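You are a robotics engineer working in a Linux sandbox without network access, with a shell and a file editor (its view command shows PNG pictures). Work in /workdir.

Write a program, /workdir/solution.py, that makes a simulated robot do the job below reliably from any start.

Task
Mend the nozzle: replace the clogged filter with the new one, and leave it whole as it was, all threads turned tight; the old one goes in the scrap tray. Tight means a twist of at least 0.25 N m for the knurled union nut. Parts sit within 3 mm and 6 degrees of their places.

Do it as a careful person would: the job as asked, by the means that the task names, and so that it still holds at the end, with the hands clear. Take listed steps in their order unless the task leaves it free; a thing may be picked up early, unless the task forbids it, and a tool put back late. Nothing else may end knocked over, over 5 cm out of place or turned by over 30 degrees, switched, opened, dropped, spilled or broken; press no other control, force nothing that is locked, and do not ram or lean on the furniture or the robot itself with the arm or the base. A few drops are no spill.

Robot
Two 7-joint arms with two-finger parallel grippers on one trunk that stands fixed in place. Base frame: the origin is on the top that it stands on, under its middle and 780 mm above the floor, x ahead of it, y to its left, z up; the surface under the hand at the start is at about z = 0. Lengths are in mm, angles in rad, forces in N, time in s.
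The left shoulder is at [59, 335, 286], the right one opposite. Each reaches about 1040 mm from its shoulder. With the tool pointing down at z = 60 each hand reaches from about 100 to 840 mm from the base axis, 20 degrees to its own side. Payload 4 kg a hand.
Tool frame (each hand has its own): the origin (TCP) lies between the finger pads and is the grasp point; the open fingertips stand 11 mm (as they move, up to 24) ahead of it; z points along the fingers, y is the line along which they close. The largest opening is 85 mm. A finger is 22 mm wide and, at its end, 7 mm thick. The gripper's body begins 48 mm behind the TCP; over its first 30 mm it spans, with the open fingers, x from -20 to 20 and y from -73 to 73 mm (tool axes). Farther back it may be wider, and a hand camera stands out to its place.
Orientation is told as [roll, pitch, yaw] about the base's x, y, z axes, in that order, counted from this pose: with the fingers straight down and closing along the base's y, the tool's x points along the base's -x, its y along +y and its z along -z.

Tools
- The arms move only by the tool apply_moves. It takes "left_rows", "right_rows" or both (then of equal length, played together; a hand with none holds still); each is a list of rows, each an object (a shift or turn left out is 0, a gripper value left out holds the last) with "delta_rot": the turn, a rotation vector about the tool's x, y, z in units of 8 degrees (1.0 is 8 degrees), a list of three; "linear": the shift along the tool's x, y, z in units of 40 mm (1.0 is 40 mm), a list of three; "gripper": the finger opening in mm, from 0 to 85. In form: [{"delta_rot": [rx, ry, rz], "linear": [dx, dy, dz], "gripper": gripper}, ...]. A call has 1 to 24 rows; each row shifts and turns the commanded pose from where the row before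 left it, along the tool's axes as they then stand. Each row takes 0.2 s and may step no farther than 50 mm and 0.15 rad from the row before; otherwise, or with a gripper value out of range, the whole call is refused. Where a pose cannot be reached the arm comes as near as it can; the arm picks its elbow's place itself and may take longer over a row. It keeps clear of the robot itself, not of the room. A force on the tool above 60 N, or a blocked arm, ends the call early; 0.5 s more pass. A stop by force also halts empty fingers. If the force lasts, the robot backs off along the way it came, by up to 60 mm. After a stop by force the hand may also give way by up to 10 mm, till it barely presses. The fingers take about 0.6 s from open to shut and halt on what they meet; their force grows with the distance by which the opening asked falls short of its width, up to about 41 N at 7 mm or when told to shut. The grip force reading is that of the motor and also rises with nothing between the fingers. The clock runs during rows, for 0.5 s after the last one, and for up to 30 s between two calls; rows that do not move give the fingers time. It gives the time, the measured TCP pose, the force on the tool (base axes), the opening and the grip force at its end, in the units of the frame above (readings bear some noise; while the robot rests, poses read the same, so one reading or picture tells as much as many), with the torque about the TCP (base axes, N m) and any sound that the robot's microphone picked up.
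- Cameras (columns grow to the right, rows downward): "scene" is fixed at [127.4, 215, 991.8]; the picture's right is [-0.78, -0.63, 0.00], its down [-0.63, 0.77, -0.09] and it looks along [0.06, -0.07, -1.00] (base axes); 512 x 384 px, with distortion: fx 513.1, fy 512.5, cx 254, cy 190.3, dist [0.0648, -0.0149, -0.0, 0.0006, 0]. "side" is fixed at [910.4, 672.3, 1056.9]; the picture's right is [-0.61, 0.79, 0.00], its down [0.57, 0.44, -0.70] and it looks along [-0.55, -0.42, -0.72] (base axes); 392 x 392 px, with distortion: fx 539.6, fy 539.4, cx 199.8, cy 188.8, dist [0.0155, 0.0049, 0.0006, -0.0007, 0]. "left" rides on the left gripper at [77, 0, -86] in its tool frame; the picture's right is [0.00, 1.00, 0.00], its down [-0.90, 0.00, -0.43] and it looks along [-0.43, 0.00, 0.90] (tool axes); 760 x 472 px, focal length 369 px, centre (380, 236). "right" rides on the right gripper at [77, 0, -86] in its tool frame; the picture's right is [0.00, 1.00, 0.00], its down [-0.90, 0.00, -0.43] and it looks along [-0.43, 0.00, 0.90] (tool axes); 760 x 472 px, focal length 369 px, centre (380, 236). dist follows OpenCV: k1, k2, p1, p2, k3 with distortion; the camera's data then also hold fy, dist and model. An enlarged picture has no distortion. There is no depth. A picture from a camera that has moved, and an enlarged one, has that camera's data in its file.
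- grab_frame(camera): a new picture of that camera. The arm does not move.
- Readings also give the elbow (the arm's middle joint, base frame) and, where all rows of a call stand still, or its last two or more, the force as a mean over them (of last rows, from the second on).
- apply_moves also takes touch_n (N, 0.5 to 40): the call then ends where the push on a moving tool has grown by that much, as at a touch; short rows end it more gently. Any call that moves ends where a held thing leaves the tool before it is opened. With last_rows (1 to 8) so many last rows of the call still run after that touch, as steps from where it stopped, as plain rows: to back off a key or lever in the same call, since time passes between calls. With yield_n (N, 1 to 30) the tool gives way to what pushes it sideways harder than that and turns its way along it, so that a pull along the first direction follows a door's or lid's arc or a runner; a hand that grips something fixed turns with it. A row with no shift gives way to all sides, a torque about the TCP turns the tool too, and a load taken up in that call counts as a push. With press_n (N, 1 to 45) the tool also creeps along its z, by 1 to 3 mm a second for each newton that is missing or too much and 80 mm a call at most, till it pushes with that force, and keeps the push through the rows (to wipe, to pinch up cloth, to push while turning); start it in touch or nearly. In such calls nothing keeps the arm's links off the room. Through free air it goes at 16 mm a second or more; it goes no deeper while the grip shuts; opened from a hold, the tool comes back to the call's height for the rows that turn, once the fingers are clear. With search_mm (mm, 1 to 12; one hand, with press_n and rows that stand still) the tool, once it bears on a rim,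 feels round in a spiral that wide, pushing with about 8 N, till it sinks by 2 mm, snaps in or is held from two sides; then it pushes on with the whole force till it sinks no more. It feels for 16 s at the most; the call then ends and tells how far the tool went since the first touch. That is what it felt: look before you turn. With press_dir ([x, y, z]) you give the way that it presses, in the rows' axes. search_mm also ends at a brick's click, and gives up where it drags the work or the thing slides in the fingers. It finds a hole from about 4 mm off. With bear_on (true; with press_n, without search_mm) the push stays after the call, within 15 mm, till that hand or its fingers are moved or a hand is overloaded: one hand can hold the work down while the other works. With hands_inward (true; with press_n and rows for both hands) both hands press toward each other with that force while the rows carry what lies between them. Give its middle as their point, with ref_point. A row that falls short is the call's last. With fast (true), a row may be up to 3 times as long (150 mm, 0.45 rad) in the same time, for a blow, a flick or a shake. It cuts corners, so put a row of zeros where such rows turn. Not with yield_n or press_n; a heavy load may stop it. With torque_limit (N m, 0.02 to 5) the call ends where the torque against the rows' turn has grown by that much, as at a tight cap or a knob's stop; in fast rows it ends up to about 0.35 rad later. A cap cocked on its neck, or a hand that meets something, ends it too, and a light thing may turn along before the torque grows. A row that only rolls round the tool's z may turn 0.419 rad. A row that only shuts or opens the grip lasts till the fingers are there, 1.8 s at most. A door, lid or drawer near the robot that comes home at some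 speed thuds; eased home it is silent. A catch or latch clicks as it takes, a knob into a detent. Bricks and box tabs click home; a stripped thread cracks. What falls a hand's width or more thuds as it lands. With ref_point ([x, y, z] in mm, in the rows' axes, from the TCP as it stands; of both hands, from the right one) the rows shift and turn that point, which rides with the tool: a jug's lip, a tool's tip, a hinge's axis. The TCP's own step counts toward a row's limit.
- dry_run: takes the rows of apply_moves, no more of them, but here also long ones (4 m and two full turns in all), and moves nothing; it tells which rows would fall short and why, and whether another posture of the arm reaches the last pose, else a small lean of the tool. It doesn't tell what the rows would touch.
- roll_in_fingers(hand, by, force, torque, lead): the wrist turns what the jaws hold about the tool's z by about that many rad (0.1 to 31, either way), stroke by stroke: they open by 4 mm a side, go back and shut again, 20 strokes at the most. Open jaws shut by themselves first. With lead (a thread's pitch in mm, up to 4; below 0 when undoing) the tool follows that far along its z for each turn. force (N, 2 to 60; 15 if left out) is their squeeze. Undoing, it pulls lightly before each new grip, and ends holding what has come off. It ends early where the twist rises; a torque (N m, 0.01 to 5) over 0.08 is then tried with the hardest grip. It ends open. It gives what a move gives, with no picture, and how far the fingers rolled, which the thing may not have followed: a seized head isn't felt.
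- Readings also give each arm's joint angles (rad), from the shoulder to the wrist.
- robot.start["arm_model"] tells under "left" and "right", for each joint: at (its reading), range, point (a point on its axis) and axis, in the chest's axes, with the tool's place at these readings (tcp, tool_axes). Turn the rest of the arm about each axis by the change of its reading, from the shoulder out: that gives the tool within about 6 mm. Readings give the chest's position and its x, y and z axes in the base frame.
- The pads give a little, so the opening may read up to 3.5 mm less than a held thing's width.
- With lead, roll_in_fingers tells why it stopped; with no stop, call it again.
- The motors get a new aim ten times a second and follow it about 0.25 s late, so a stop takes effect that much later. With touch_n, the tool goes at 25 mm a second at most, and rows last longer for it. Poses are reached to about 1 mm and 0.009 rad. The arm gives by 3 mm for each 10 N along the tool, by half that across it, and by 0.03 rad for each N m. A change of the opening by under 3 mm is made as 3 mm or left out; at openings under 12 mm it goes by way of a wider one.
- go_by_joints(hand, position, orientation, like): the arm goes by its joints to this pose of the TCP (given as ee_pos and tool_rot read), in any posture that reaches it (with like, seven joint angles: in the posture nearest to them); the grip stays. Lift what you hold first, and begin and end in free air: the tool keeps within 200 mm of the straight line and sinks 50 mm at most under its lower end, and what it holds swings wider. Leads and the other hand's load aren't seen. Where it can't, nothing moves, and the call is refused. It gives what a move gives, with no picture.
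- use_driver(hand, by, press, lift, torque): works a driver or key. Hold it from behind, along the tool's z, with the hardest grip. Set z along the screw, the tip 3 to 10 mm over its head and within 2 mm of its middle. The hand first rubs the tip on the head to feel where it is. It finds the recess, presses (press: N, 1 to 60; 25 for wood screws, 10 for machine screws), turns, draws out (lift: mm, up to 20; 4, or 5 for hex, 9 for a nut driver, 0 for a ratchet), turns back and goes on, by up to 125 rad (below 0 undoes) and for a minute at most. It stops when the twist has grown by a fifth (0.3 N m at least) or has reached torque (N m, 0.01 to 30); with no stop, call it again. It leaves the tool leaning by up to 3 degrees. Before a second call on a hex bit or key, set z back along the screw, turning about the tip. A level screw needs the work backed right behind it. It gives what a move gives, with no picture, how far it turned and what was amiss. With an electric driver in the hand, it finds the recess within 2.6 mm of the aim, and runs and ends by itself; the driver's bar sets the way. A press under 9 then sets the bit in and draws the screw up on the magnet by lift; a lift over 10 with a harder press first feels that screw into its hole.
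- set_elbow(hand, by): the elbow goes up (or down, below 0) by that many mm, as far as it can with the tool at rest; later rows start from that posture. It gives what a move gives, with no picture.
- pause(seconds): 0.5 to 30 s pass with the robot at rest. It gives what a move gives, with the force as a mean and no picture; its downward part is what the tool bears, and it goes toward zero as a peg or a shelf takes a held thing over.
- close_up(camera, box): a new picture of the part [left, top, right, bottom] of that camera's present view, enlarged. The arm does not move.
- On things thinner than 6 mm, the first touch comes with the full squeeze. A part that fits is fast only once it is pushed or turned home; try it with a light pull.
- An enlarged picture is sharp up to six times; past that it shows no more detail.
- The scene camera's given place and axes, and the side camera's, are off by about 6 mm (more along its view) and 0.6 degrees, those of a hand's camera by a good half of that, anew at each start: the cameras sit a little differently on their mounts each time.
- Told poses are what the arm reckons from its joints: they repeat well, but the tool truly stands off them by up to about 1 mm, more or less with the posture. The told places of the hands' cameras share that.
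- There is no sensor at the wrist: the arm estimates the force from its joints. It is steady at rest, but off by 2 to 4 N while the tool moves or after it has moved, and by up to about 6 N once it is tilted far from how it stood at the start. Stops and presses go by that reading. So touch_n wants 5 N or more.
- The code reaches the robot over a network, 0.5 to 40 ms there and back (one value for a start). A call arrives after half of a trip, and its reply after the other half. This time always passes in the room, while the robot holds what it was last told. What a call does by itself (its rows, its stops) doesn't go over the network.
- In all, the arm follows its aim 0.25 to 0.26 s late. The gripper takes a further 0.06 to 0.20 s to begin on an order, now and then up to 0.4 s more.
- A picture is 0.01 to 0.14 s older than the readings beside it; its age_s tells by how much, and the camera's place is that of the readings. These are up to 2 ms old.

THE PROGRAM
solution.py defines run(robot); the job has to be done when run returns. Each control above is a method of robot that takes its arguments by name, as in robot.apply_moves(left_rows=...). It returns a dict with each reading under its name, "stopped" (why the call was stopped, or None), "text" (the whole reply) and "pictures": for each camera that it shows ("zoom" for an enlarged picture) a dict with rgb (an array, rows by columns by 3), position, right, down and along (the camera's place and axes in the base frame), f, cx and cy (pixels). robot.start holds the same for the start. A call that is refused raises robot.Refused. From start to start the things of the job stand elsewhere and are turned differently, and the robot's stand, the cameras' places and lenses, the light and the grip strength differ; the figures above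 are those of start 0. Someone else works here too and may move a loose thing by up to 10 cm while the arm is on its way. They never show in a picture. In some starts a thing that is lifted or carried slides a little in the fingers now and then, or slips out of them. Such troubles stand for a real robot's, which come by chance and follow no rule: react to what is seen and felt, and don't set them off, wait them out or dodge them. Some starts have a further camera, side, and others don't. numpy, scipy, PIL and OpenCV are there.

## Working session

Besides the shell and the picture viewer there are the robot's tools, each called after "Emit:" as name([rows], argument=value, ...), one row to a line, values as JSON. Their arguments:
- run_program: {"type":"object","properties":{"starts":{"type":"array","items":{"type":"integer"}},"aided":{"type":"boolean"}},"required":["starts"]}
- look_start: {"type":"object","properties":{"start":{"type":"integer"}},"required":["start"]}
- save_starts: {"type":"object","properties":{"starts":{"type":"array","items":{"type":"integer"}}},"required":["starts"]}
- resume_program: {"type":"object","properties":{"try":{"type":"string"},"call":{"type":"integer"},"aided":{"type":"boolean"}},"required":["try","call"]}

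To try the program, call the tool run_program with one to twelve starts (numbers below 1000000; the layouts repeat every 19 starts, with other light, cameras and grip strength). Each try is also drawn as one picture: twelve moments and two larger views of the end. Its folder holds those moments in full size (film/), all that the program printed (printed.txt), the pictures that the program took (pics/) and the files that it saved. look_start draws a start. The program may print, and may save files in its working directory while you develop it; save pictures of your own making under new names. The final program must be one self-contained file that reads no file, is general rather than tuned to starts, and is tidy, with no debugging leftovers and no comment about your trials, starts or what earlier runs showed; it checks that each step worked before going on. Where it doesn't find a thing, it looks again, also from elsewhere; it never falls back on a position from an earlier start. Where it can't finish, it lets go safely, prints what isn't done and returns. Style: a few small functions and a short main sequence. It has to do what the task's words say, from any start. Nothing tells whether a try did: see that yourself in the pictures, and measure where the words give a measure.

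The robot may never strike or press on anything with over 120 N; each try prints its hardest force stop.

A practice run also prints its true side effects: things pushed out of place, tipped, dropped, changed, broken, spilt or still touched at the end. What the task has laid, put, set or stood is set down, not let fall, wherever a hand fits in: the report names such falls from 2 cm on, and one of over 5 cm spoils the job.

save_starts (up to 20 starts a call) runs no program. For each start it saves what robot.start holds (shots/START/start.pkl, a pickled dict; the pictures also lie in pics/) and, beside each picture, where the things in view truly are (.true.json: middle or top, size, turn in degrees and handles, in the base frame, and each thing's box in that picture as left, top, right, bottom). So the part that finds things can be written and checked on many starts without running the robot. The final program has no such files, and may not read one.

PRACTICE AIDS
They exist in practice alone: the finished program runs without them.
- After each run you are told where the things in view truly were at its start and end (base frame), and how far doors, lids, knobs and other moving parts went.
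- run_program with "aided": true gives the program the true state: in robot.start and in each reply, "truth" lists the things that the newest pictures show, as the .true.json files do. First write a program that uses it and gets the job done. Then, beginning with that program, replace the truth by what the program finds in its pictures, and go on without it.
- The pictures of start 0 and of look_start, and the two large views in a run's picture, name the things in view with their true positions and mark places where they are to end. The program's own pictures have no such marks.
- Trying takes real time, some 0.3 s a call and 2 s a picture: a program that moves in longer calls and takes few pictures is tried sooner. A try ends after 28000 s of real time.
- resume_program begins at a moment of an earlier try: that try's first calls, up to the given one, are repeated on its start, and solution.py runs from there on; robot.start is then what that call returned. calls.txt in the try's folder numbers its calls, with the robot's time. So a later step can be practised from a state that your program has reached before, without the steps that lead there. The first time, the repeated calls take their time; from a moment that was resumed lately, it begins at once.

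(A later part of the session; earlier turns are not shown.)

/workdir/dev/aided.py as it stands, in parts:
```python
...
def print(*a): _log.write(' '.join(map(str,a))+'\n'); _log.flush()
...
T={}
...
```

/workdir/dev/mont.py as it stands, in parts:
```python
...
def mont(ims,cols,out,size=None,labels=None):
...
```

```bash
cd /workdir; for s in 1 10 12; do grep -B6 -m1 "^LOST" runs/010_start$s/log.txt | grep -v -e "^LOST" -e PIC | sed 's/ q3 [-0-9.]* q7 [-0-9.]*//; s/; the commanded[^]]*//' | cut -c1-220 | tail -3; echo; done; for s in 1 2 3 10; do echo $s;  grep "^STROKE " runs/010_start$s/log.txt | tail -1 | cut -c1-60; tac runs/010_start$s/log.txt | sed '/PIC nut_pre/q' | tac | grep -B1 "^STROKE " | grep -o "Tz[-0-9.]*" | tr '\n' ' '; echo;  grep -A12 "torque grew.*'" runs/010_start$s/log.txt | grep -o -e "Tz[-0-9.]*" -e "nut .*" -e "sound.*"| sed 's/nut \[.*\]//;s/ t0//' | tr '\n' ' '; echo; done
cat > dev/inhand.py <<'E'
import glob,pickle,numpy as np,sys
for d in sorted(glob.glob(sys.argv[1])):
    o=[]
    for f in sorted(glob.glob(d+'/v*.pkl')):
        if not f.endswith(('held.pkl','_over.pkl')) or f[-12] =='v': continue
        v=pickle.load(open(f,'rb')); k={'tip':'nozzle tip','old':'clogged filter','new':'new filter'}[v['tag'][:3]]
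        if k in v['truth']:
            t=v['truth'][k]; o.append(f"{v['tag'][:3]}{(v['axes'].T@(t['centre']-v['pos'])).round(0).astype(int).tolist()}t{t['tilt']}".replace(' ',''))
    print(d[-8:],' '.join(o))
E
python3 dev/inhand.py 'runs/010*'; grep -h -o "\[['\"].*['\"]\]" runs/010*/log.txt | sed 's/[0-9]\+/N/g' | sort | uniq -c | cut -c1-250
```

```text
  t163.8 l p[250.3 410.2  63.8] h0.27 l0.171 o15.9 F[ 1.1 -1.3 -0.7] Tz-0.16  new [247, 410, 42] y-103 t0
  t164.7 l p[251.  410.   79.8] h0.27 l0.171 o15.9 F[ 0.9 -0.7 -0.8] Tz-0.11  new [248, 409, 27] y-103 t2
  t165.3 l p[251.  410.2  92.4] h0.27 l0.169 o0.0 F[ 0.4 -0.2 -1.1] Tz-0.06 ['stopped in row 1 (left hand): the held thing left the tool] new [248, 410, 27] y-103 t0

  t122.1 l p[296.8 431.6  92.9] h1.57 l0.002 o15.9 F[ 0.9 -0.1  1.7] Tz0.09  
  t123.2 l p[296.8 431.7 106.6] h1.57 l0.002 o15.9 F[ 0.2  0.2 -0.4] Tz-0.08  old [297, 432, 85] y-68 t0
  t124.2 l p[296.7 431.4 122.7] h1.57 l0.002 o0.0 F[-0.2  0.1 -1.1] Tz-0.15 ['stopped in row 2 (left hand): the held thing left the tool] old [298, 432, 71] y-68 t0

  t114.1 l p[205.6 -66.9 108.7] h0.27 l0.002 o24.0 F[ 0.  -1.2 -0.4] Tz0.09  tip [206, -68, 93] y-136 t0
  t115.2 l p[206.2 -67.1 122.9] h0.27 l0.000 o24.0 F[ 0.6 -3.  -5.2] Tz-0.18  tip [206, -68, 107] y-136 t0; nut [206, -68, 79] y5 t0
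  t116.2 l p[205.4 -66.9 159.5] h0.27 l0.002 o0.0 F[-0.6 -1.8 -1.8] Tz-0.28 ['stopped in row 3 (left hand): the held thing left the tool] tip [206, -68, 93] y-136 t0; nut [206, -67, 73] y4 t0

1
STROKE 28.0 stopped in row 17 (right hand): the torque grew 
Tz0.11 Tz0.1 Tz0.04 Tz0.07 Tz0.03 Tz0.16 Tz-0.19 
Tz-0.19  y53 Tz0.62 Tz0.67  y51 Tz0.63  y50 Tz0.37 Tz0.52 Tz0.56 Tz0.4  y49 Tz0.28 Tz0.32 Tz0.15 Tz0.12 
2
STROKE 28.0 stopped in row 16 (left hand): the torque grew b
Tz0.01 Tz-0.06 Tz-0.16 Tz0.0 Tz-0.2 Tz-0.05 Tz-0.29 
Tz-0.29  y14 Tz0.42 Tz0.23 Tz0.05 Tz0.3 Tz0.25  y13 Tz0.26 Tz0.26 Tz0.22 Tz-0.12 Tz-0.24 Tz-0.16 
3
STROKE 28.0 stopped in row 15 (right hand): the torque grew 
Tz0.01 Tz-0.12 Tz-0.12 Tz-0.11 Tz0.04 Tz-0.06 Tz-0.29 
Tz-0.29  y5 Tz0.49  y3 Tz0.69  y0 Tz0.72  y-2 Tz0.46  y-4 Tz0.31  y-6 Tz0.49  y-7 Tz0.64  y-8 Tz0.46 Tz0.52 Tz0.43 Tz0.0 
10
STROKE 28.0 stopped in row 22 (left hand): the torque grew b
Tz0.09 Tz-0.04 Tz-0.08 Tz0.07 Tz0.14 Tz0.08 Tz0.04 
Tz0.04  y-16 Tz0.53  y-17 Tz0.45 Tz0.25  y-18 Tz0.09 Tz0.19 Tz0.22 Tz0.14 Tz0.16 Tz-0.01 Tz-0.16 Tz-0.07 
0_start1 tip[0,0,18]t0 tip[-1,0,17]t0 old[2,0,23]t0 old[1,0,22]t0 new[6,0,53]t1 new[8,0,65]t0 new[2,1,23]t0 new[2,0,23]t0 tip[-1,0,18]t0 tip[-1,0,19]t0
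_start10 tip[0,0,18]t0 tip[0,1,18]t0 old[1,1,52]t0 old[-1,0,21]t0 old[-1,1,22]t0 new[0,0,21]t0 new[-1,0,21]t0 tip[1,0,20]t0 tip[1,0,20]t0
_start12 tip[0,1,67]t0 tip[1,1,17]t1 tip[0,2,16]t1
_start13 tip[0,0,18]t0 tip[0,0,18]t0
_start14 tip[1,0,17]t0 tip[1,0,17]t0
0_start2 tip[0,0,17]t0 tip[0,0,17]t0 old[1,1,21]t0 old[1,0,21]t1 new[0,0,21]t0 new[0,0,21]t0 tip[0,0,18]t0 tip[0,0,18]t0
0_start3 tip[0,0,17]t0 tip[0,0,17]t0 old[-1,0,23]t0 old[-1,0,23]t0 new[-2,1,23]t0 new[-2,0,23]t0 tip[0,0,19]t0 tip[0,0,19]t0
0_start8 tip[1,0,17]t0 tip[1,0,18]t0
     13 ["stopped in row N (left hand): the force on the tool changed by as much as was asked; the commanded pose now lies on the row's line, as far along as the tool got"]
      7 ["stopped in row N (right hand): the force on the tool changed by as much as was asked; the commanded pose now lies on the row's line, as far along as the tool got"]
      3 ['stopped in row N (left hand): the held thing left the tool; the commanded pose is now the measured one']
      2 ['stopped in row N (left hand): the torque grew by the amount asked; the commanded pose is now the measured one']
      2 ['stopped in row N (right hand): the torque grew by the amount asked; the commanded pose is now the measured one']
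```

```bash
cd /workdir && ls -la . dev runs | head -100 && cat dev/motion.py
```

```text
.:
total 48
drwxr-xr-x  7 agent agent  4096 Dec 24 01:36 .
drwxr-xr-x 22 root  root   4096 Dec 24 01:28 ..
drwxr-xr-x  2 agent agent  4096 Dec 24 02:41 dev
drwxr-xr-x  2 agent agent  4096 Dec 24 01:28 pics
drwxr-xr-x 19 agent agent  4096 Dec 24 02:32 runs
drwxr-xr-x 22 agent agent  4096 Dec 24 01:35 shots
-rw-r--r--  1 agent agent 17902 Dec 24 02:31 solution.py
drwxr-xr-x  3 agent agent  4096 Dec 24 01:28 start0

dev:
total 72
drwxr-xr-x 2 agent agent  4096 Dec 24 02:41 .
drwxr-xr-x 7 agent agent  4096 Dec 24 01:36 ..
-rw-r--r-- 1 agent agent 10097 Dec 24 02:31 aided.py
-rw-r--r-- 1 agent agent  2963 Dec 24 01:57 base.py
-rw-r--r-- 1 agent agent   939 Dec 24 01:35 e1.py
-rw-r--r-- 1 agent agent  1193 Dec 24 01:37 e2.py
-rw-r--r-- 1 agent agent  1408 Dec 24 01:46 e3.py
-rw-r--r-- 1 agent agent  1606 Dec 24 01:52 e4.py
-rw-r--r-- 1 agent agent   455 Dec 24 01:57 e5.py
-rw-r--r-- 1 agent agent  1437 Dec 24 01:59 e6.py
-rw-r--r-- 1 agent agent   375 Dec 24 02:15 e7.py
-rw-r--r-- 1 agent agent   535 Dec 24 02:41 inhand.py
-rw-r--r-- 1 agent agent   654 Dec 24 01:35 ls.py
-rw-r--r-- 1 agent agent   997 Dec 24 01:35 mont.py
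-rw-r--r-- 1 agent agent  7805 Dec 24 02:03 motion.py

runs:
total 76
drwxr-xr-x 19 agent agent 4096 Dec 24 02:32 .
drwxr-xr-x  7 agent agent 4096 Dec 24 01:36 ..
drwxr-xr-x  4 agent agent 4096 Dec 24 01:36 002_start0
drwxr-xr-x  4 agent agent 4096 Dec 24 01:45 003_start0
drwxr-xr-x  4 agent agent 4096 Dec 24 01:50 004_start0
drwxr-xr-x  4 agent agent 4096 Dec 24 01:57 005_start0
drwxr-xr-x  4 agent agent 4096 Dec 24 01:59 006_start0
drwxr-xr-x  4 agent agent 4096 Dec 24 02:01 007_start0
drwxr-xr-x  4 agent agent 4096 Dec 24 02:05 008_start14
drwxr-xr-x  4 agent agent 4096 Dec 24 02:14 008_start17
drwxr-xr-x  3 agent agent 4096 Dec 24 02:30 009_start17
drwxr-xr-x  4 agent agent 4096 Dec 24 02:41 010_start1
drwxr-xr-x  4 agent agent 4096 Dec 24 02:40 010_start10
drwxr-xr-x  4 agent agent 4096 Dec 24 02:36 010_start12
drwxr-xr-x  4 agent agent 4096 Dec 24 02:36 010_start13
drwxr-xr-x  4 agent agent 4096 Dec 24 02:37 010_start14
drwxr-xr-x  4 agent agent 4096 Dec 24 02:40 010_start2
drwxr-xr-x  4 agent agent 4096 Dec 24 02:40 010_start3
drwxr-xr-x  4 agent agent 4096 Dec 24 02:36 010_start8
import re

import cv2
import numpy as np
from scipy import ndimage
from scipy.spatial.transform import Rotation

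UP = np.array([0.0, 0.0, 1.0])
WRIST = 310.0               # from the TCP back to the wrist's centre
REACH = (258.0, 722.0)      # usable distances from shoulder to wrist
HAND_BALLS = (((77, 0, -90), 26), ((55, 25, -165), 35), ((55, -25, -165), 35),
              ((0, 45, -60), 26), ((0, -45, -60), 26), ((0, 0, -230), 48))


class Failed(Exception):
    """A step that could not be done."""


def wrap(angle):
    return (angle + np.pi) % (2 * np.pi) - np.pi


def along(bearing):
    return np.array([np.cos(bearing), np.sin(bearing), 0.0])


def turned(vector):
    return Rotation.from_rotvec(vector).as_matrix()


def at_height(point, z):
    return np.array([point[0], point[1], z], float)


def tool_axes(heading, lean):
    """Tool axes with the camera towards `heading` and the wrist leaning by the level vector `lean`."""
    return turned(np.cross(UP, lean)) @ turned(heading * UP) @ np.diag([1.0, -1.0, -1.0])


def tilted(heading, tilt):
    """Tool axes whose closing line stays level, so that the pads fit an upright part."""
    return tool_axes(heading, tilt * along(heading))


def heading_and_lean(axes):
    back = -axes[:, 2]
    lean = np.arccos(np.clip(back[2], -1, 1)) * along(np.arctan2(back[1], back[0]))
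    side = turned(-np.cross(UP, lean)) @ axes[:, 0]
    return np.arctan2(side[1], side[0]), lean


def fingertip(opening):
    """How far the fingertips stand ahead of the TCP."""
    return np.interp(opening, [0, 16, 24, 46, 60, 85], [24, 23.6, 23.2, 20.7, 18, 11])


class Hand:
    """One arm: its readings, its reach and its moves in the base frame."""

    def __init__(self, robot, side):
        self.robot, self.side = robot, side
        models, chest = robot.start['arm_model'], np.array(robot.start['chest position'])
        self.shoulder = at_height(chest + models[side]['point'][0], chest[2])
        self.posts = np.array([chest] + [chest + m['point'][0] for m in models.values()])[:, :2]
        self.roll_sign = -np.sign(np.dot(models[side]['axis'][6], np.array(models[side]['tool_axes'])[2]))
        self.read(robot.start)
        self.aim = self.pos, self.axes

    def read(self, reply):
        def value(name):
            return np.array(reply[f'{self.side}_{name}'], float)
        self.reply = reply
        self.pos, self.force, self.torque = value('ee_pos'), value('contact_force'), value('wrist_torque')
        self.axes = Rotation.from_euler('xyz', value('tool_rot')).as_matrix() @ np.diag([-1.0, 1.0, -1.0])
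        self.opening, self.joints = float(value('opening')), value('joint angles')

    def bearing(self, pos, axes):
        out = pos - WRIST * axes[:, 2] - self.shoulder
        return np.arctan2(out[1], out[0])

    def roll(self, pos, axes):
        """How far the last joint stands from its middle in this pose."""
        return wrap(heading_and_lean(axes)[0] - self.bearing(pos, axes))

    def margin(self, pos, axes):
        """The room, in mm, that a pose leaves to the arm's limits and to the robot's own posts."""
        stretch = np.linalg.norm(pos - WRIST * axes[:, 2] - self.shoulder)
        room = [stretch - REACH[0], REACH[1] - stretch, 100 * (2.6 - abs(self.roll(pos, axes)))]
        for centre, radius in HAND_BALLS:
            ball = pos + axes @ centre
            post = np.interp(ball[2], [150, 220], [52, 66])
            room.append(np.linalg.norm(self.posts - ball[:2], axis=1).min() - radius - post)
        return min(room)

    def line(self, start, end, step=45.0, turn=0.14):
        """Poses along a straight way; the hand rolls the way round that its last joint allows."""
        (h0, lean0), (_, lean1) = heading_and_lean(start[1]), heading_and_lean(end[1])
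        near = self.bearing(*start) + (self.roll_sign * self.joints[6] if start is self.aim else 0)
        h0, h1 = near + wrap(h0 - near), self.bearing(*end) + self.roll(*end)
        if np.allclose(start[1], end[1], atol=0.05):
            h1 = h0 + wrap(h1 - h0)
        swing = abs(h1 - h0) + np.linalg.norm(lean1 - lean0)
        count = int(max(np.linalg.norm(end[0] - start[0]) / step, swing / turn)) + 1
        return [(start[0] + s * (end[0] - start[0]), tool_axes(h0 + s * (h1 - h0), lean0 + s * (lean1 - lean0)))
                for s in np.arange(1, count + 1) / count]

    def rows(self, poses):
        return [{'linear': (a0.T @ (p1 - p0) / 40).tolist(),
                 'delta_rot': (Rotation.from_matrix(a0.T @ a1).as_rotvec(degrees=True) / 8).round(6).tolist()}
                for (p0, a0), (p1, a1) in zip([self.aim] + poses, poses)]

    def follow(self, poses, opening=None, **options):
        """Go through the poses; returns why the move was stopped, or None."""
        for first in range(0, len(poses), 24):
            part = poses[first:first + 24]
            rows = self.rows(part)
            if opening is not None:
                rows[0]['gripper'] = float(opening)
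            self.read(self.robot.apply_moves(**{f'{self.side}_rows': rows}, **options))
            if self.reply['stopped']:
                self.aim = self.pos, self.axes
                return self.reply['stopped']
            self.aim = part[-1]
        return None

    def move(self, pos, axes=None, step=45.0, **options):
        end = np.array(pos, float), self.aim[1] if axes is None else axes
        return self.follow(self.line(self.aim, end, step), **options)

    def grip(self, opening):
        self.read(self.robot.apply_moves(**{f'{self.side}_rows': [{'gripper': float(opening)}]}))

    def settle(self, pos, axes, within=0.7):
        """In free air, take out what is left between the measured pose and the wanted one."""
        for _ in range(4):
            if np.linalg.norm((pos - self.pos) * [1, 1, 0.6]) < within and np.allclose(axes, self.axes, atol=0.012 * within / 0.7):
                return
            self.aim = self.pos, self.axes
            self.move(pos, axes)
        if np.linalg.norm(pos - self.pos) > 2 + within:
            raise Failed(f'the {self.side} hand does not reach {np.round(pos)}')

    def way(self, pos, axes, height, step=45.0, turn=0.14):
        """Up to `height`, across, and down to the pose."""
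        over = at_height(self.aim[0], max(height, self.aim[0][2])), self.aim[1]
        there = at_height(pos, max(height, pos[2])), axes
        poses, start = [], self.aim
        for end in (over, there, (pos, axes)):
            if np.linalg.norm(end[0] - start[0]) > 0.1 or not np.allclose(end[1], start[1]):
                poses += self.line(start, end, step, turn)
                start = end
        return poses

    def travel(self, pos, axes, height=175.0, opening=None, within=3.0, step=45.0):
        self.follow(self.way(pos, axes, height, step), opening)
        self.settle(pos, axes, within)

    def reachable(self, poses, height=175.0):
        """Ask the robot which of these poses it would reach, one after the other."""
        lead = self.way(*poses[0], height, step=400, turn=1.5)[:-1]
        text = self.robot.dry_run(**{f'{self.side}_rows': self.rows(lead + poses)})['text']
        print('   DRY', self.side, len(lead), len(poses), text)  #DEV
        short = re.search(r'fall short: row ([\d, ]+)', text)
        rows = {int(n) for n in re.findall(r'\d+', short.group(1))} if short else set()
        return np.array([len(lead) + 1 + k not in rows for k in range(len(poses))])

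    def stand_aside(self):
        bearing = 0.9 if self.side == 'left' else -0.15
        pos = at_height(self.shoulder + 340 * along(bearing), 300)
        if np.linalg.norm(self.pos - pos) > 30:
            roll = np.clip(self.roll_sign * self.joints[6], -1.6, 1.6)
            self.travel(pos, tilted(bearing + roll, 0), height=260, within=20)
```

```bash
cd /workdir && cat dev/aided.py && cat dev/mont.py
```

```text
import pickle, time
_log=open('log.txt','w')
def print(*a): _log.write(' '.join(map(str,a))+'\n'); _log.flush()
def truth(r): return {t['name']:t for t in r.get('truth',[]) if 'bristle' not in t['name']}
SHORT={'knurled union nut':'nut','nozzle tip':'tip','clogged filter':'old','new filter':'new','nozzle holder':'holder','filter stand':'stand','orange tray':'tray'}
LAST={}
def tr(r):
    out=[]
    for k,t in truth(r).items():
        if k in SHORT:
            s=f"{SHORT[k]} {[int(v) for v in t['centre']]} y{t['yaw']:.0f} t{t['tilt']}"
            if LAST.get(k)!=s: out.append(s)
            LAST[k]=s
    return '; '.join(out)
_read=Hand.read
def read(s,r):
    _read(s,r)
    ex=[l for l in r['text'].split('\n') if not l.startswith(('left','right','chest','time_s'))]
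    h,l=heading_and_lean(s.axes)
    print(f"  t{r['time_s']} {s.side[0]} p{s.pos} h{h:.2f} l{np.linalg.norm(l):.3f} o{s.opening} F{s.force} Tz{s.torque[2]} q3 {s.joints[2]} q7 {s.joints[6]}",ex or '',tr(r))
Hand.read=read
NPIC=[0]
def snap(hand,P,half,tag):
    if half is None: r=hand.robot.grab_frame(camera=hand.side)
    else:
        d=hand.axes.T@(P-hand.pos)-[77,0,-86]; z=d@[-.43,0,.903]
        u=np.array([380+369*d[1]/z,236+369*(d@[-.903,0,-.43])/z]); h=half*369/z
        r=hand.robot.close_up(camera=hand.side,box=[int(max(0,u[0]-h)),int(max(0,u[1]-h)),int(min(760,u[0]+h)),int(min(472,u[1]+h))])
    pic=list(r['pictures'].values())[0]
    pickle.dump(dict(pic=pic,pos=hand.pos,axes=hand.axes,opening=hand.opening,side=hand.side,truth=truth(r),tag=tag),open(f'v{NPIC[0]:02d}_{tag}.pkl','wb')); NPIC[0]+=1
    print('  PIC',tag,tr(r)); T.update(truth(r))
T={}
def where(k): return np.array(T[k]['centre'] if 'centre' in T[k] else T[k]['top'])*[1,1,0]

HEADINGS = np.radians(np.arange(0, 360, 15))
TILTS = np.radians(sorted(range(-40, 41, 5), key=abs))

def pinch_pose(point, axes, width, floor):
    """The pads lie on an upright part at `point`, their lowest corner at height `floor`."""
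    depth = 10 * -axes[2, 2] + 11 * abs(axes[2, 0])
    return at_height(point, floor + depth) - (fingertip(width) - 10) * axes[:, 2]

def best_heading(hand, point, tilt, width, floor, lift, prefer=None):
    best = (np.inf, None)
    for heading in HEADINGS:
        axes = tilted(heading, tilt)
        pos = pinch_pose(point, axes, width, floor)
        margin = min(hand.margin(pos, axes), hand.margin(pos + lift * UP, axes), (pos + axes @ HAND_BALLS[0][0])[2] - 95)
        if margin > 0:
            cost = 0.1 * max(0, abs(hand.roll(pos, axes)) - 1.5) + 0.004 * max(0, 20 - margin)
            if prefer is not None: cost += 0.02 * abs(hand.roll(pos, axes) - prefer)
            best = min(best, (cost, heading), key=lambda b: b[0])
    return best

def plan(hands, sites, width):
    out = []
    for hand in hands:
        for tilt in TILTS:
            cost, hs, prefer = abs(tilt) + 0.1 * (hand is not ACTIVE[0]), [], hand.roll_sign * hand.joints[6]
            for point, floor, lift in sites:
                c, h = best_heading(hand, point, tilt, width, floor, lift, prefer)
                cost += c; hs.append(h)
                if h is None: break
                prefer = hand.roll(point, tilted(h, tilt))
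            out.append((cost, hand, tilt, hs))
    cost, hand, tilt, hs = min(out, key=lambda o: o[0])
    print('PLAN', cost, hand.side, np.degrees(tilt), hs)
    return hand, [tilted(h, tilt) for h in hs]

def longest_run(ok):
    labels, count = ndimage.label(ok)
    return np.flatnonzero(labels == np.bincount(labels)[1:].argmax() + 1) if count else np.array([], int)

def nut_pose(n, heading, tilt, rise):
    axes = tilted(heading, tilt)
    return at_height(n, 67.5 + rise) - 10.5 * axes[:, 2], axes

ACTIVE=[None]
def use(hands, hand):
    for other in hands:
        if other is not hand: other.stand_aside()
    ACTIVE[0]=hand

def plan_strokes(hands, n, rise=4):
    out = []
    for hand in hands:
        hs = hand.bearing(n, tilted(0, 0)) + np.linspace(-2, 2, 17)
        for tilt in TILTS:
            run = longest_run([hand.margin(*nut_pose(n, h, tilt, rise)) > 0 for h in hs])
            out.append((len(run) * (0.5 - 0.5 * abs(tilt) if tilt else 1) + (hand is ACTIVE[0]), hand, tilt, hs[run]))
    for score, hand, tilt, hs in sorted(out, key=lambda o: -o[0])[:6]:
        use(hands, hand)
        run = longest_run(hand.reachable([nut_pose(n, h, tilt, rise) for h in hs]))
        print('STROKES', hand.side, np.degrees(tilt), len(hs), len(run))
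        if len(run) >= 5: return hand, tilt, hs[run[0]], hs[run[-1]]
    raise Failed('no stroke')

CAL=set()
def calibrate(hand, n, top):
    if hand.side in CAL: return
    CAL.add(hand.side)
    _, tilt, lo, hi = plan_strokes([hand], n, top - 45)
    hs = [lo, (lo + hi) / 2, hi]
    if hand.roll_sign * hand.joints[6] > 0: hs = hs[::-1]
    for h in hs:
        hand.travel(*nut_pose(n, h, tilt, top - 45), height=top + 30, opening=85)
        snap(hand, at_height(n, 60), 70, 'cal')

def hover(hand, point, axes, width, floor, lift, name, tag, half=40):
    pos = pinch_pose(point, axes, width, floor)
    for _ in range(3):
        hand.travel(pos + lift * UP, axes, opening=70)
        snap(hand, at_height(point, floor), half, tag)
        new = where(name); moved = np.linalg.norm(new - point); point = new
        pos = pinch_pose(point, axes, width, floor)
        if moved < 10: break
    return pos

def carry(hands, name, width, floor, lift, dest, floor2, lift2, tag, height):
    for attempt in range(3):
        point = where(name)
        d = where(dest) if isinstance(dest, str) else dest
        hand, (a0, a1) = plan(hands, [(point, floor, lift), (d, floor2, lift2)], width)
        use(hands, hand); calibrate(hand, where('nozzle holder'), 121 if tag=='tipoff' else 100)
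        pos = hover(hand, point, a0, width, floor, 45, name, tag + '_pre')
        hand.move(pos + 35 * UP, opening=width + 22); hand.settle(pos + 35 * UP, a0)
        hand.move(pos, touch_n=8); hand.grip(0)
        hand.move(pos + 14 * UP, touch_n=12)
        stop = hand.move(pos + lift * UP, step=15)
        snap(hand, hand.pos + 25 * hand.axes[:, 2], 50, tag + '_held')
        goal = pinch_pose(d, a1, width, floor2)
        if hand.opening > width - 5:
            stop = hand.follow(hand.way(goal + lift2 * UP, a1, height, step=30))
            snap(hand, hand.pos + 35 * hand.axes[:, 2], 55, tag + '_over')
        if hand.opening < width - 5:
            print('LOST', T[name]); hand.move(hand.pos + 60 * UP, opening=85); snap(hand, None, None, tag + '_lost')
            print('LOST', T[name])
            if T[name]['tilt'] > 10 or np.linalg.norm(where(name) - point) > 5: raise Failed('lost')
            continue
        d = where(dest) if isinstance(dest, str) else dest
        goal = at_height(hand.pos + d - where(name), goal[2])
        hand.move(goal + lift2 * UP); hand.settle(goal + lift2 * UP, a1)
        hand.move(goal - 4 * UP, touch_n=7)
        hand.grip(width + 18); hand.move(goal + 45 * UP); hand.grip(70)
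        snap(hand, at_height(d, floor2), 40 if tag != 'old' else 70, tag + '_post')
        return
    raise Failed('lost')

def screw(hands, sign):
    n = where('nozzle holder')
    hand, tilt, lo, hi = plan_strokes(hands, n)
    calibrate(hand, n, 121)
    a, b = (lo, hi) if sign > 0 else (hi, lo)
    rise = 0 if sign > 0 else 8
    pos, axes = nut_pose(n, a, tilt, rise)
    hand.travel(at_height(pos, 150), axes, opening=66); snap(hand, at_height(n, 80), 50, 'nut_pre')
    n = where('nozzle holder'); pos, axes = nut_pose(n, a, tilt, rise)
    hand.move(at_height(pos, 150)); hand.move(pos + 25 * UP); hand.move(pos, touch_n=8); hand.settle(pos, axes)
    total = 0
    while total < (27.5 if sign > 0 else 36):
        hand.grip(0)
        span = min(hi - lo, 27.6 - total) if sign > 0 else hi - lo
        step = 0.14 if tilt else 0.24
        if sign < 0 and total + span > 24: step = 0.1
        k = int(span / step) + 1
        poses = [nut_pose(n, a + sign * s, tilt, np.clip(rise + sign * s / np.pi, 0, 8)) for s in np.arange(1, k + 1) / k * span]
        stop = hand.follow(poses, torque_limit=2.0 if sign > 0 else 0.5)
        total += span; rise = np.clip(rise + sign * span / np.pi, 0, 8)
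        print('STROKE', total, stop)
        if stop and sign < 0:
            h = heading_and_lean(hand.axes)[0]
            for k in range(10): hand.follow([nut_pose(n, h - 0.05 * (k + 1), tilt, 0)])
        hand.grip(58)
        if stop or (sign > 0 and total > 27.5): break
        k = int(span / (0.14 if tilt else 0.4)) + 1
        hand.follow([nut_pose(n, a + sign * s, tilt, rise) for s in np.arange(k)[::-1] / k * span])
        hand.settle(*nut_pose(n, a, tilt, rise), within=1.0)
    hand.move(at_height(hand.aim[0], 150), opening=70); snap(hand, at_height(n, 80), 50, 'nut_post')

def run(robot):
    T.update(truth(robot.start))
    hands = [Hand(robot, 'left'), Hand(robot, 'right')]
    left = hands[0]
    try:
        use(hands, left)
        left.travel(np.array([330., 250, 380]), tilted(np.pi * 0.6, 0), height=300); snap(left, None, None, 'over')
        left.travel(np.array([240., 250, 380]), tilted(0, -0.1), height=300); snap(left, None, None, 'over')
        screw(hands, 1)
        n = where('nozzle holder')
        spots = [n + 125 * along(b) for b in np.radians(range(0, 360, 15))]
        spots = [s for s in spots if 150 < s[0] < 345 and min(np.linalg.norm(s - where(k)) for k in ('new filter', 'scrap tray')) > 120 and np.linalg.norm(s[:2] - [60, 330]) > 170]
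        spot = min(spots, key=lambda s: s[1])
        print('SPOT', spot)
        carry(hands, 'nozzle tip', 24, 86.5, 50, spot, 22.5, 25, 'tipoff', 160)
        carry(hands, 'clogged filter', 16, 69, 30, 'orange tray', 25, 35, 'old', 130)
        carry(hands, 'new filter', 16, 25, 30, 'nozzle holder', 69, 45, 'new', 130)
        carry(hands, 'nozzle tip', 24, 24, 30, 'nozzle holder', 88, 50, 'tipon', 160)
        screw(hands, -1)
    except Failed as e:
        print('FAILED', e)
    for c in robot.start['pictures']:
        if c=='scene': print('END', tr(robot.grab_frame(camera=c)))
import cv2,numpy as np,sys
def mont(ims,cols,out,size=None,labels=None):
    if size is None: size=(max(i.shape[1] for i in ims),max(i.shape[0] for i in ims))
    L=[]
    for n,i in enumerate(ims):
        k=min(size[0]/i.shape[1],size[1]/i.shape[0])
        i=cv2.resize(i,None,fx=k,fy=k,interpolation=cv2.INTER_AREA if k<1 else cv2.INTER_CUBIC)[:size[1],:size[0]]
        c=np.zeros((size[1],size[0],3),np.uint8); c[:i.shape[0],:i.shape[1]]=i
        if labels: cv2.putText(c,str(labels[n]),(3,15),0,0.5,(0,255,255),1)
        L.append(c)
    while len(L)%cols: L.append(np.zeros_like(L[0]))
    cv2.imwrite(out,np.vstack([np.hstack(L[i:i+cols]) for i in range(0,len(L),cols)]))
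if __name__=='__main__':
    out,cols=sys.argv[1],int(sys.argv[2]); fs=sys.argv[3:]
    size=None
    if 'x' in fs[0] and fs[0][0].isdigit() and '/' not in fs[0] and '.' not in fs[0]:
        size=tuple(map(int,fs[0].split('x'))); fs=fs[1:]
    mont([cv2.imread(f) for f in fs],cols,out,size,[f[-36:] for f in fs])
```

```bash
cd /workdir && cat > dev/showpk.py <<'E'
import pickle,sys,glob,cv2,numpy as np
sys.path.insert(0,'/workdir/dev')
from mont import mont
out,cols,size=sys.argv[1],int(sys.argv[2]),tuple(map(int,sys.argv[3].split('x')))
fs=sys.argv[4:]
mont([pickle.load(open(f,'rb'))['pic']['rgb'][:,:,::-1].copy() for f in fs],cols,out,size,[f[-30:] for f in fs])
E
ls runs/010_start1/ && python3 dev/showpk.py /tmp/a.png 4 480x298 runs/010_start1/v*.pkl && python3 - <<'E'
import pickle
d=pickle.load(open('/workdir/runs/010_start1/v02_cal.pkl','rb'))
print({k:v for k,v in d['pic'].items() if k!='rgb'})
for k,t in d['truth'].items(): print(t)
d=pickle.load(open('/workdir/runs/010_start1/v00_over.pkl','rb'))
for k,t in d['truth'].items(): print(t)
E
```

```text
calls.txt
film
film.png
log.txt
pics
printed.txt
solution.py
v00_over.pkl
v01_over.pkl
v02_cal.pkl
v03_cal.pkl
v04_cal.pkl
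v05_nut_pre.pkl
v06_nut_post.pkl
v07_tipoff_pre.pkl
v08_tipoff_held.pkl
v09_tipoff_over.pkl
v10_tipoff_post.pkl
v11_cal.pkl
v12_cal.pkl
v13_cal.pkl
v14_old_pre.pkl
v15_old_held.pkl
v16_old_over.pkl
v17_old_post.pkl
v18_new_pre.pkl
v19_new_held.pkl
v20_new_over.pkl
v21_new_lost.pkl
v22_new_pre.pkl
v23_new_held.pkl
v24_new_over.pkl
v25_new_post.pkl
v26_tipon_pre.pkl
v27_tipon_held.pkl
v28_tipon_over.pkl
v29_tipon_post.pkl
v30_nut_pre.pkl
v31_nut_post.pkl
{'position': array([176.1, 257.9, 239. ]), 'right': array([-0.116 ,  0.9932, -0.0051]), 'down': array([0.8934, 0.1066, 0.4363]), 'along': array([ 0.4339,  0.0461, -0.8998]), 'f': 659.3, 'cx': 380.9, 'cy': 264.6, 'age_s': 0.049}
{'name': 'nozzle holder', 'centre': [253.0, 266.0, 32.0], 'size': [120.0, 90.0, 64.0], 'yaw': -73.0, 'tilt': 0, 'foot_top_z': [0.0, 64.0]}
{'name': 'new filter', 'centre': [248.0, 410.0, 27.0], 'size': [16.0, 16.0, 46.0], 'yaw': -103.0, 'tilt': 0, 'foot_top_z': [4.0, 50.0]}
{'name': 'nozzle tip', 'centre': [253.0, 266.0, 93.0], 'size': [31.0, 31.0, 57.0], 'yaw': -73.0, 'tilt': 0, 'foot_top_z': [64.0, 121.0]}
{'name': 'knurled union nut', 'centre': [253.0, 266.0, 65.0], 'size': [46.0, 46.0, 22.0], 'yaw': -73.0, 'tilt': 0, 'foot_top_z': [54.0, 76.0]}
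{'name': 'scrap tray', 'top': [353.0, 422.0, 4.0], 'size': [100.0, 70.0], 'yaw': -104.0}
{'name': 'filter stand', 'centre': [248.0, 410.0, 7.0], 'size': [60.0, 50.0, 14.0], 'yaw': -103.0, 'tilt': 0, 'foot_top_z': [0.0, 14.0]}
{'name': 'orange tray', 'centre': [353.0, 422.0, 14.0], 'size': [110.0, 80.0, 28.0], 'yaw': -104.0, 'tilt': 0, 'foot_top_z': [0.0, 28.0]}
{'name': 'raw component', 'centre': [520.0, 287.0, 7.0], 'size': [24.0, 26.0, 6.0], 'yaw': -87.0, 'tilt': 0, 'foot_top_z': [4.0, 11.0]}
{'name': 'parts tray', 'centre': [500.0, 235.0, 6.0], 'size': [170.0, 120.0, 12.0], 'yaw': -90.0, 'tilt': 0, 'foot_top_z': [0.0, 12.0]}
{'name': 'batch card', 'centre': [235.0, 15.0, 0.0], 'size': [105.0, 74.0, 0.0], 'yaw': -87.0, 'tilt': 0, 'foot_top_z': [0.0, 0.0]}
{'name': 'good bin', 'centre': [360.0, 560.0, 30.0], 'size': [100.0, 150.0, 60.0], 'yaw': -88.0, 'tilt': 0, 'foot_top_z': [0.0, 60.0]}
{'name': 'nozzle holder', 'centre': [253.0, 266.0, 32.0], 'size': [120.0, 90.0, 64.0], 'yaw': -73.0, 'tilt': 0, 'foot_top_z': [0.0, 64.0]}
{'name': 'new filter', 'centre': [248.0, 410.0, 27.0], 'size': [16.0, 16.0, 46.0], 'yaw': -103.0, 'tilt': 0, 'foot_top_z': [4.0, 50.0]}
{'name': 'nozzle tip', 'centre': [253.0, 266.0, 93.0], 'size': [31.0, 31.0, 57.0], 'yaw': -73.0, 'tilt': 0, 'foot_top_z': [64.0, 121.0]}
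{'name': 'knurled union nut', 'centre': [253.0, 266.0, 65.0], 'size': [46.0, 46.0, 22.0], 'yaw': -73.0, 'tilt': 0, 'foot_top_z': [54.0, 76.0]}
{'name': 'scrap tray', 'top': [353.0, 422.0, 4.0], 'size': [100.0, 70.0], 'yaw': -104.0}
{'name': 'air hose', 'centre': [537.0, -312.0, 34.0], 'corners': [[820.0, -235.0, 45.0], [820.0, -235.0, 45.0], [347.0, -355.0, 21.0], [338.0, -475.0, 26.0]], 'top_z': 59.0}
{'name': 'finished component', 'centre': [444.0, -191.0, 27.0], 'size': [24.0, 26.0, 6.0], 'yaw': -88.0, 'tilt': 0, 'foot_top_z': [24.0, 30.0]}
{'name': 'terminal block', 'centre': [474.0, -364.0, 7.0], 'size': [32.0, 11.0, 14.0], 'yaw': -72.0, 'tilt': 0, 'foot_top_z': [0.0, 14.0]}
```

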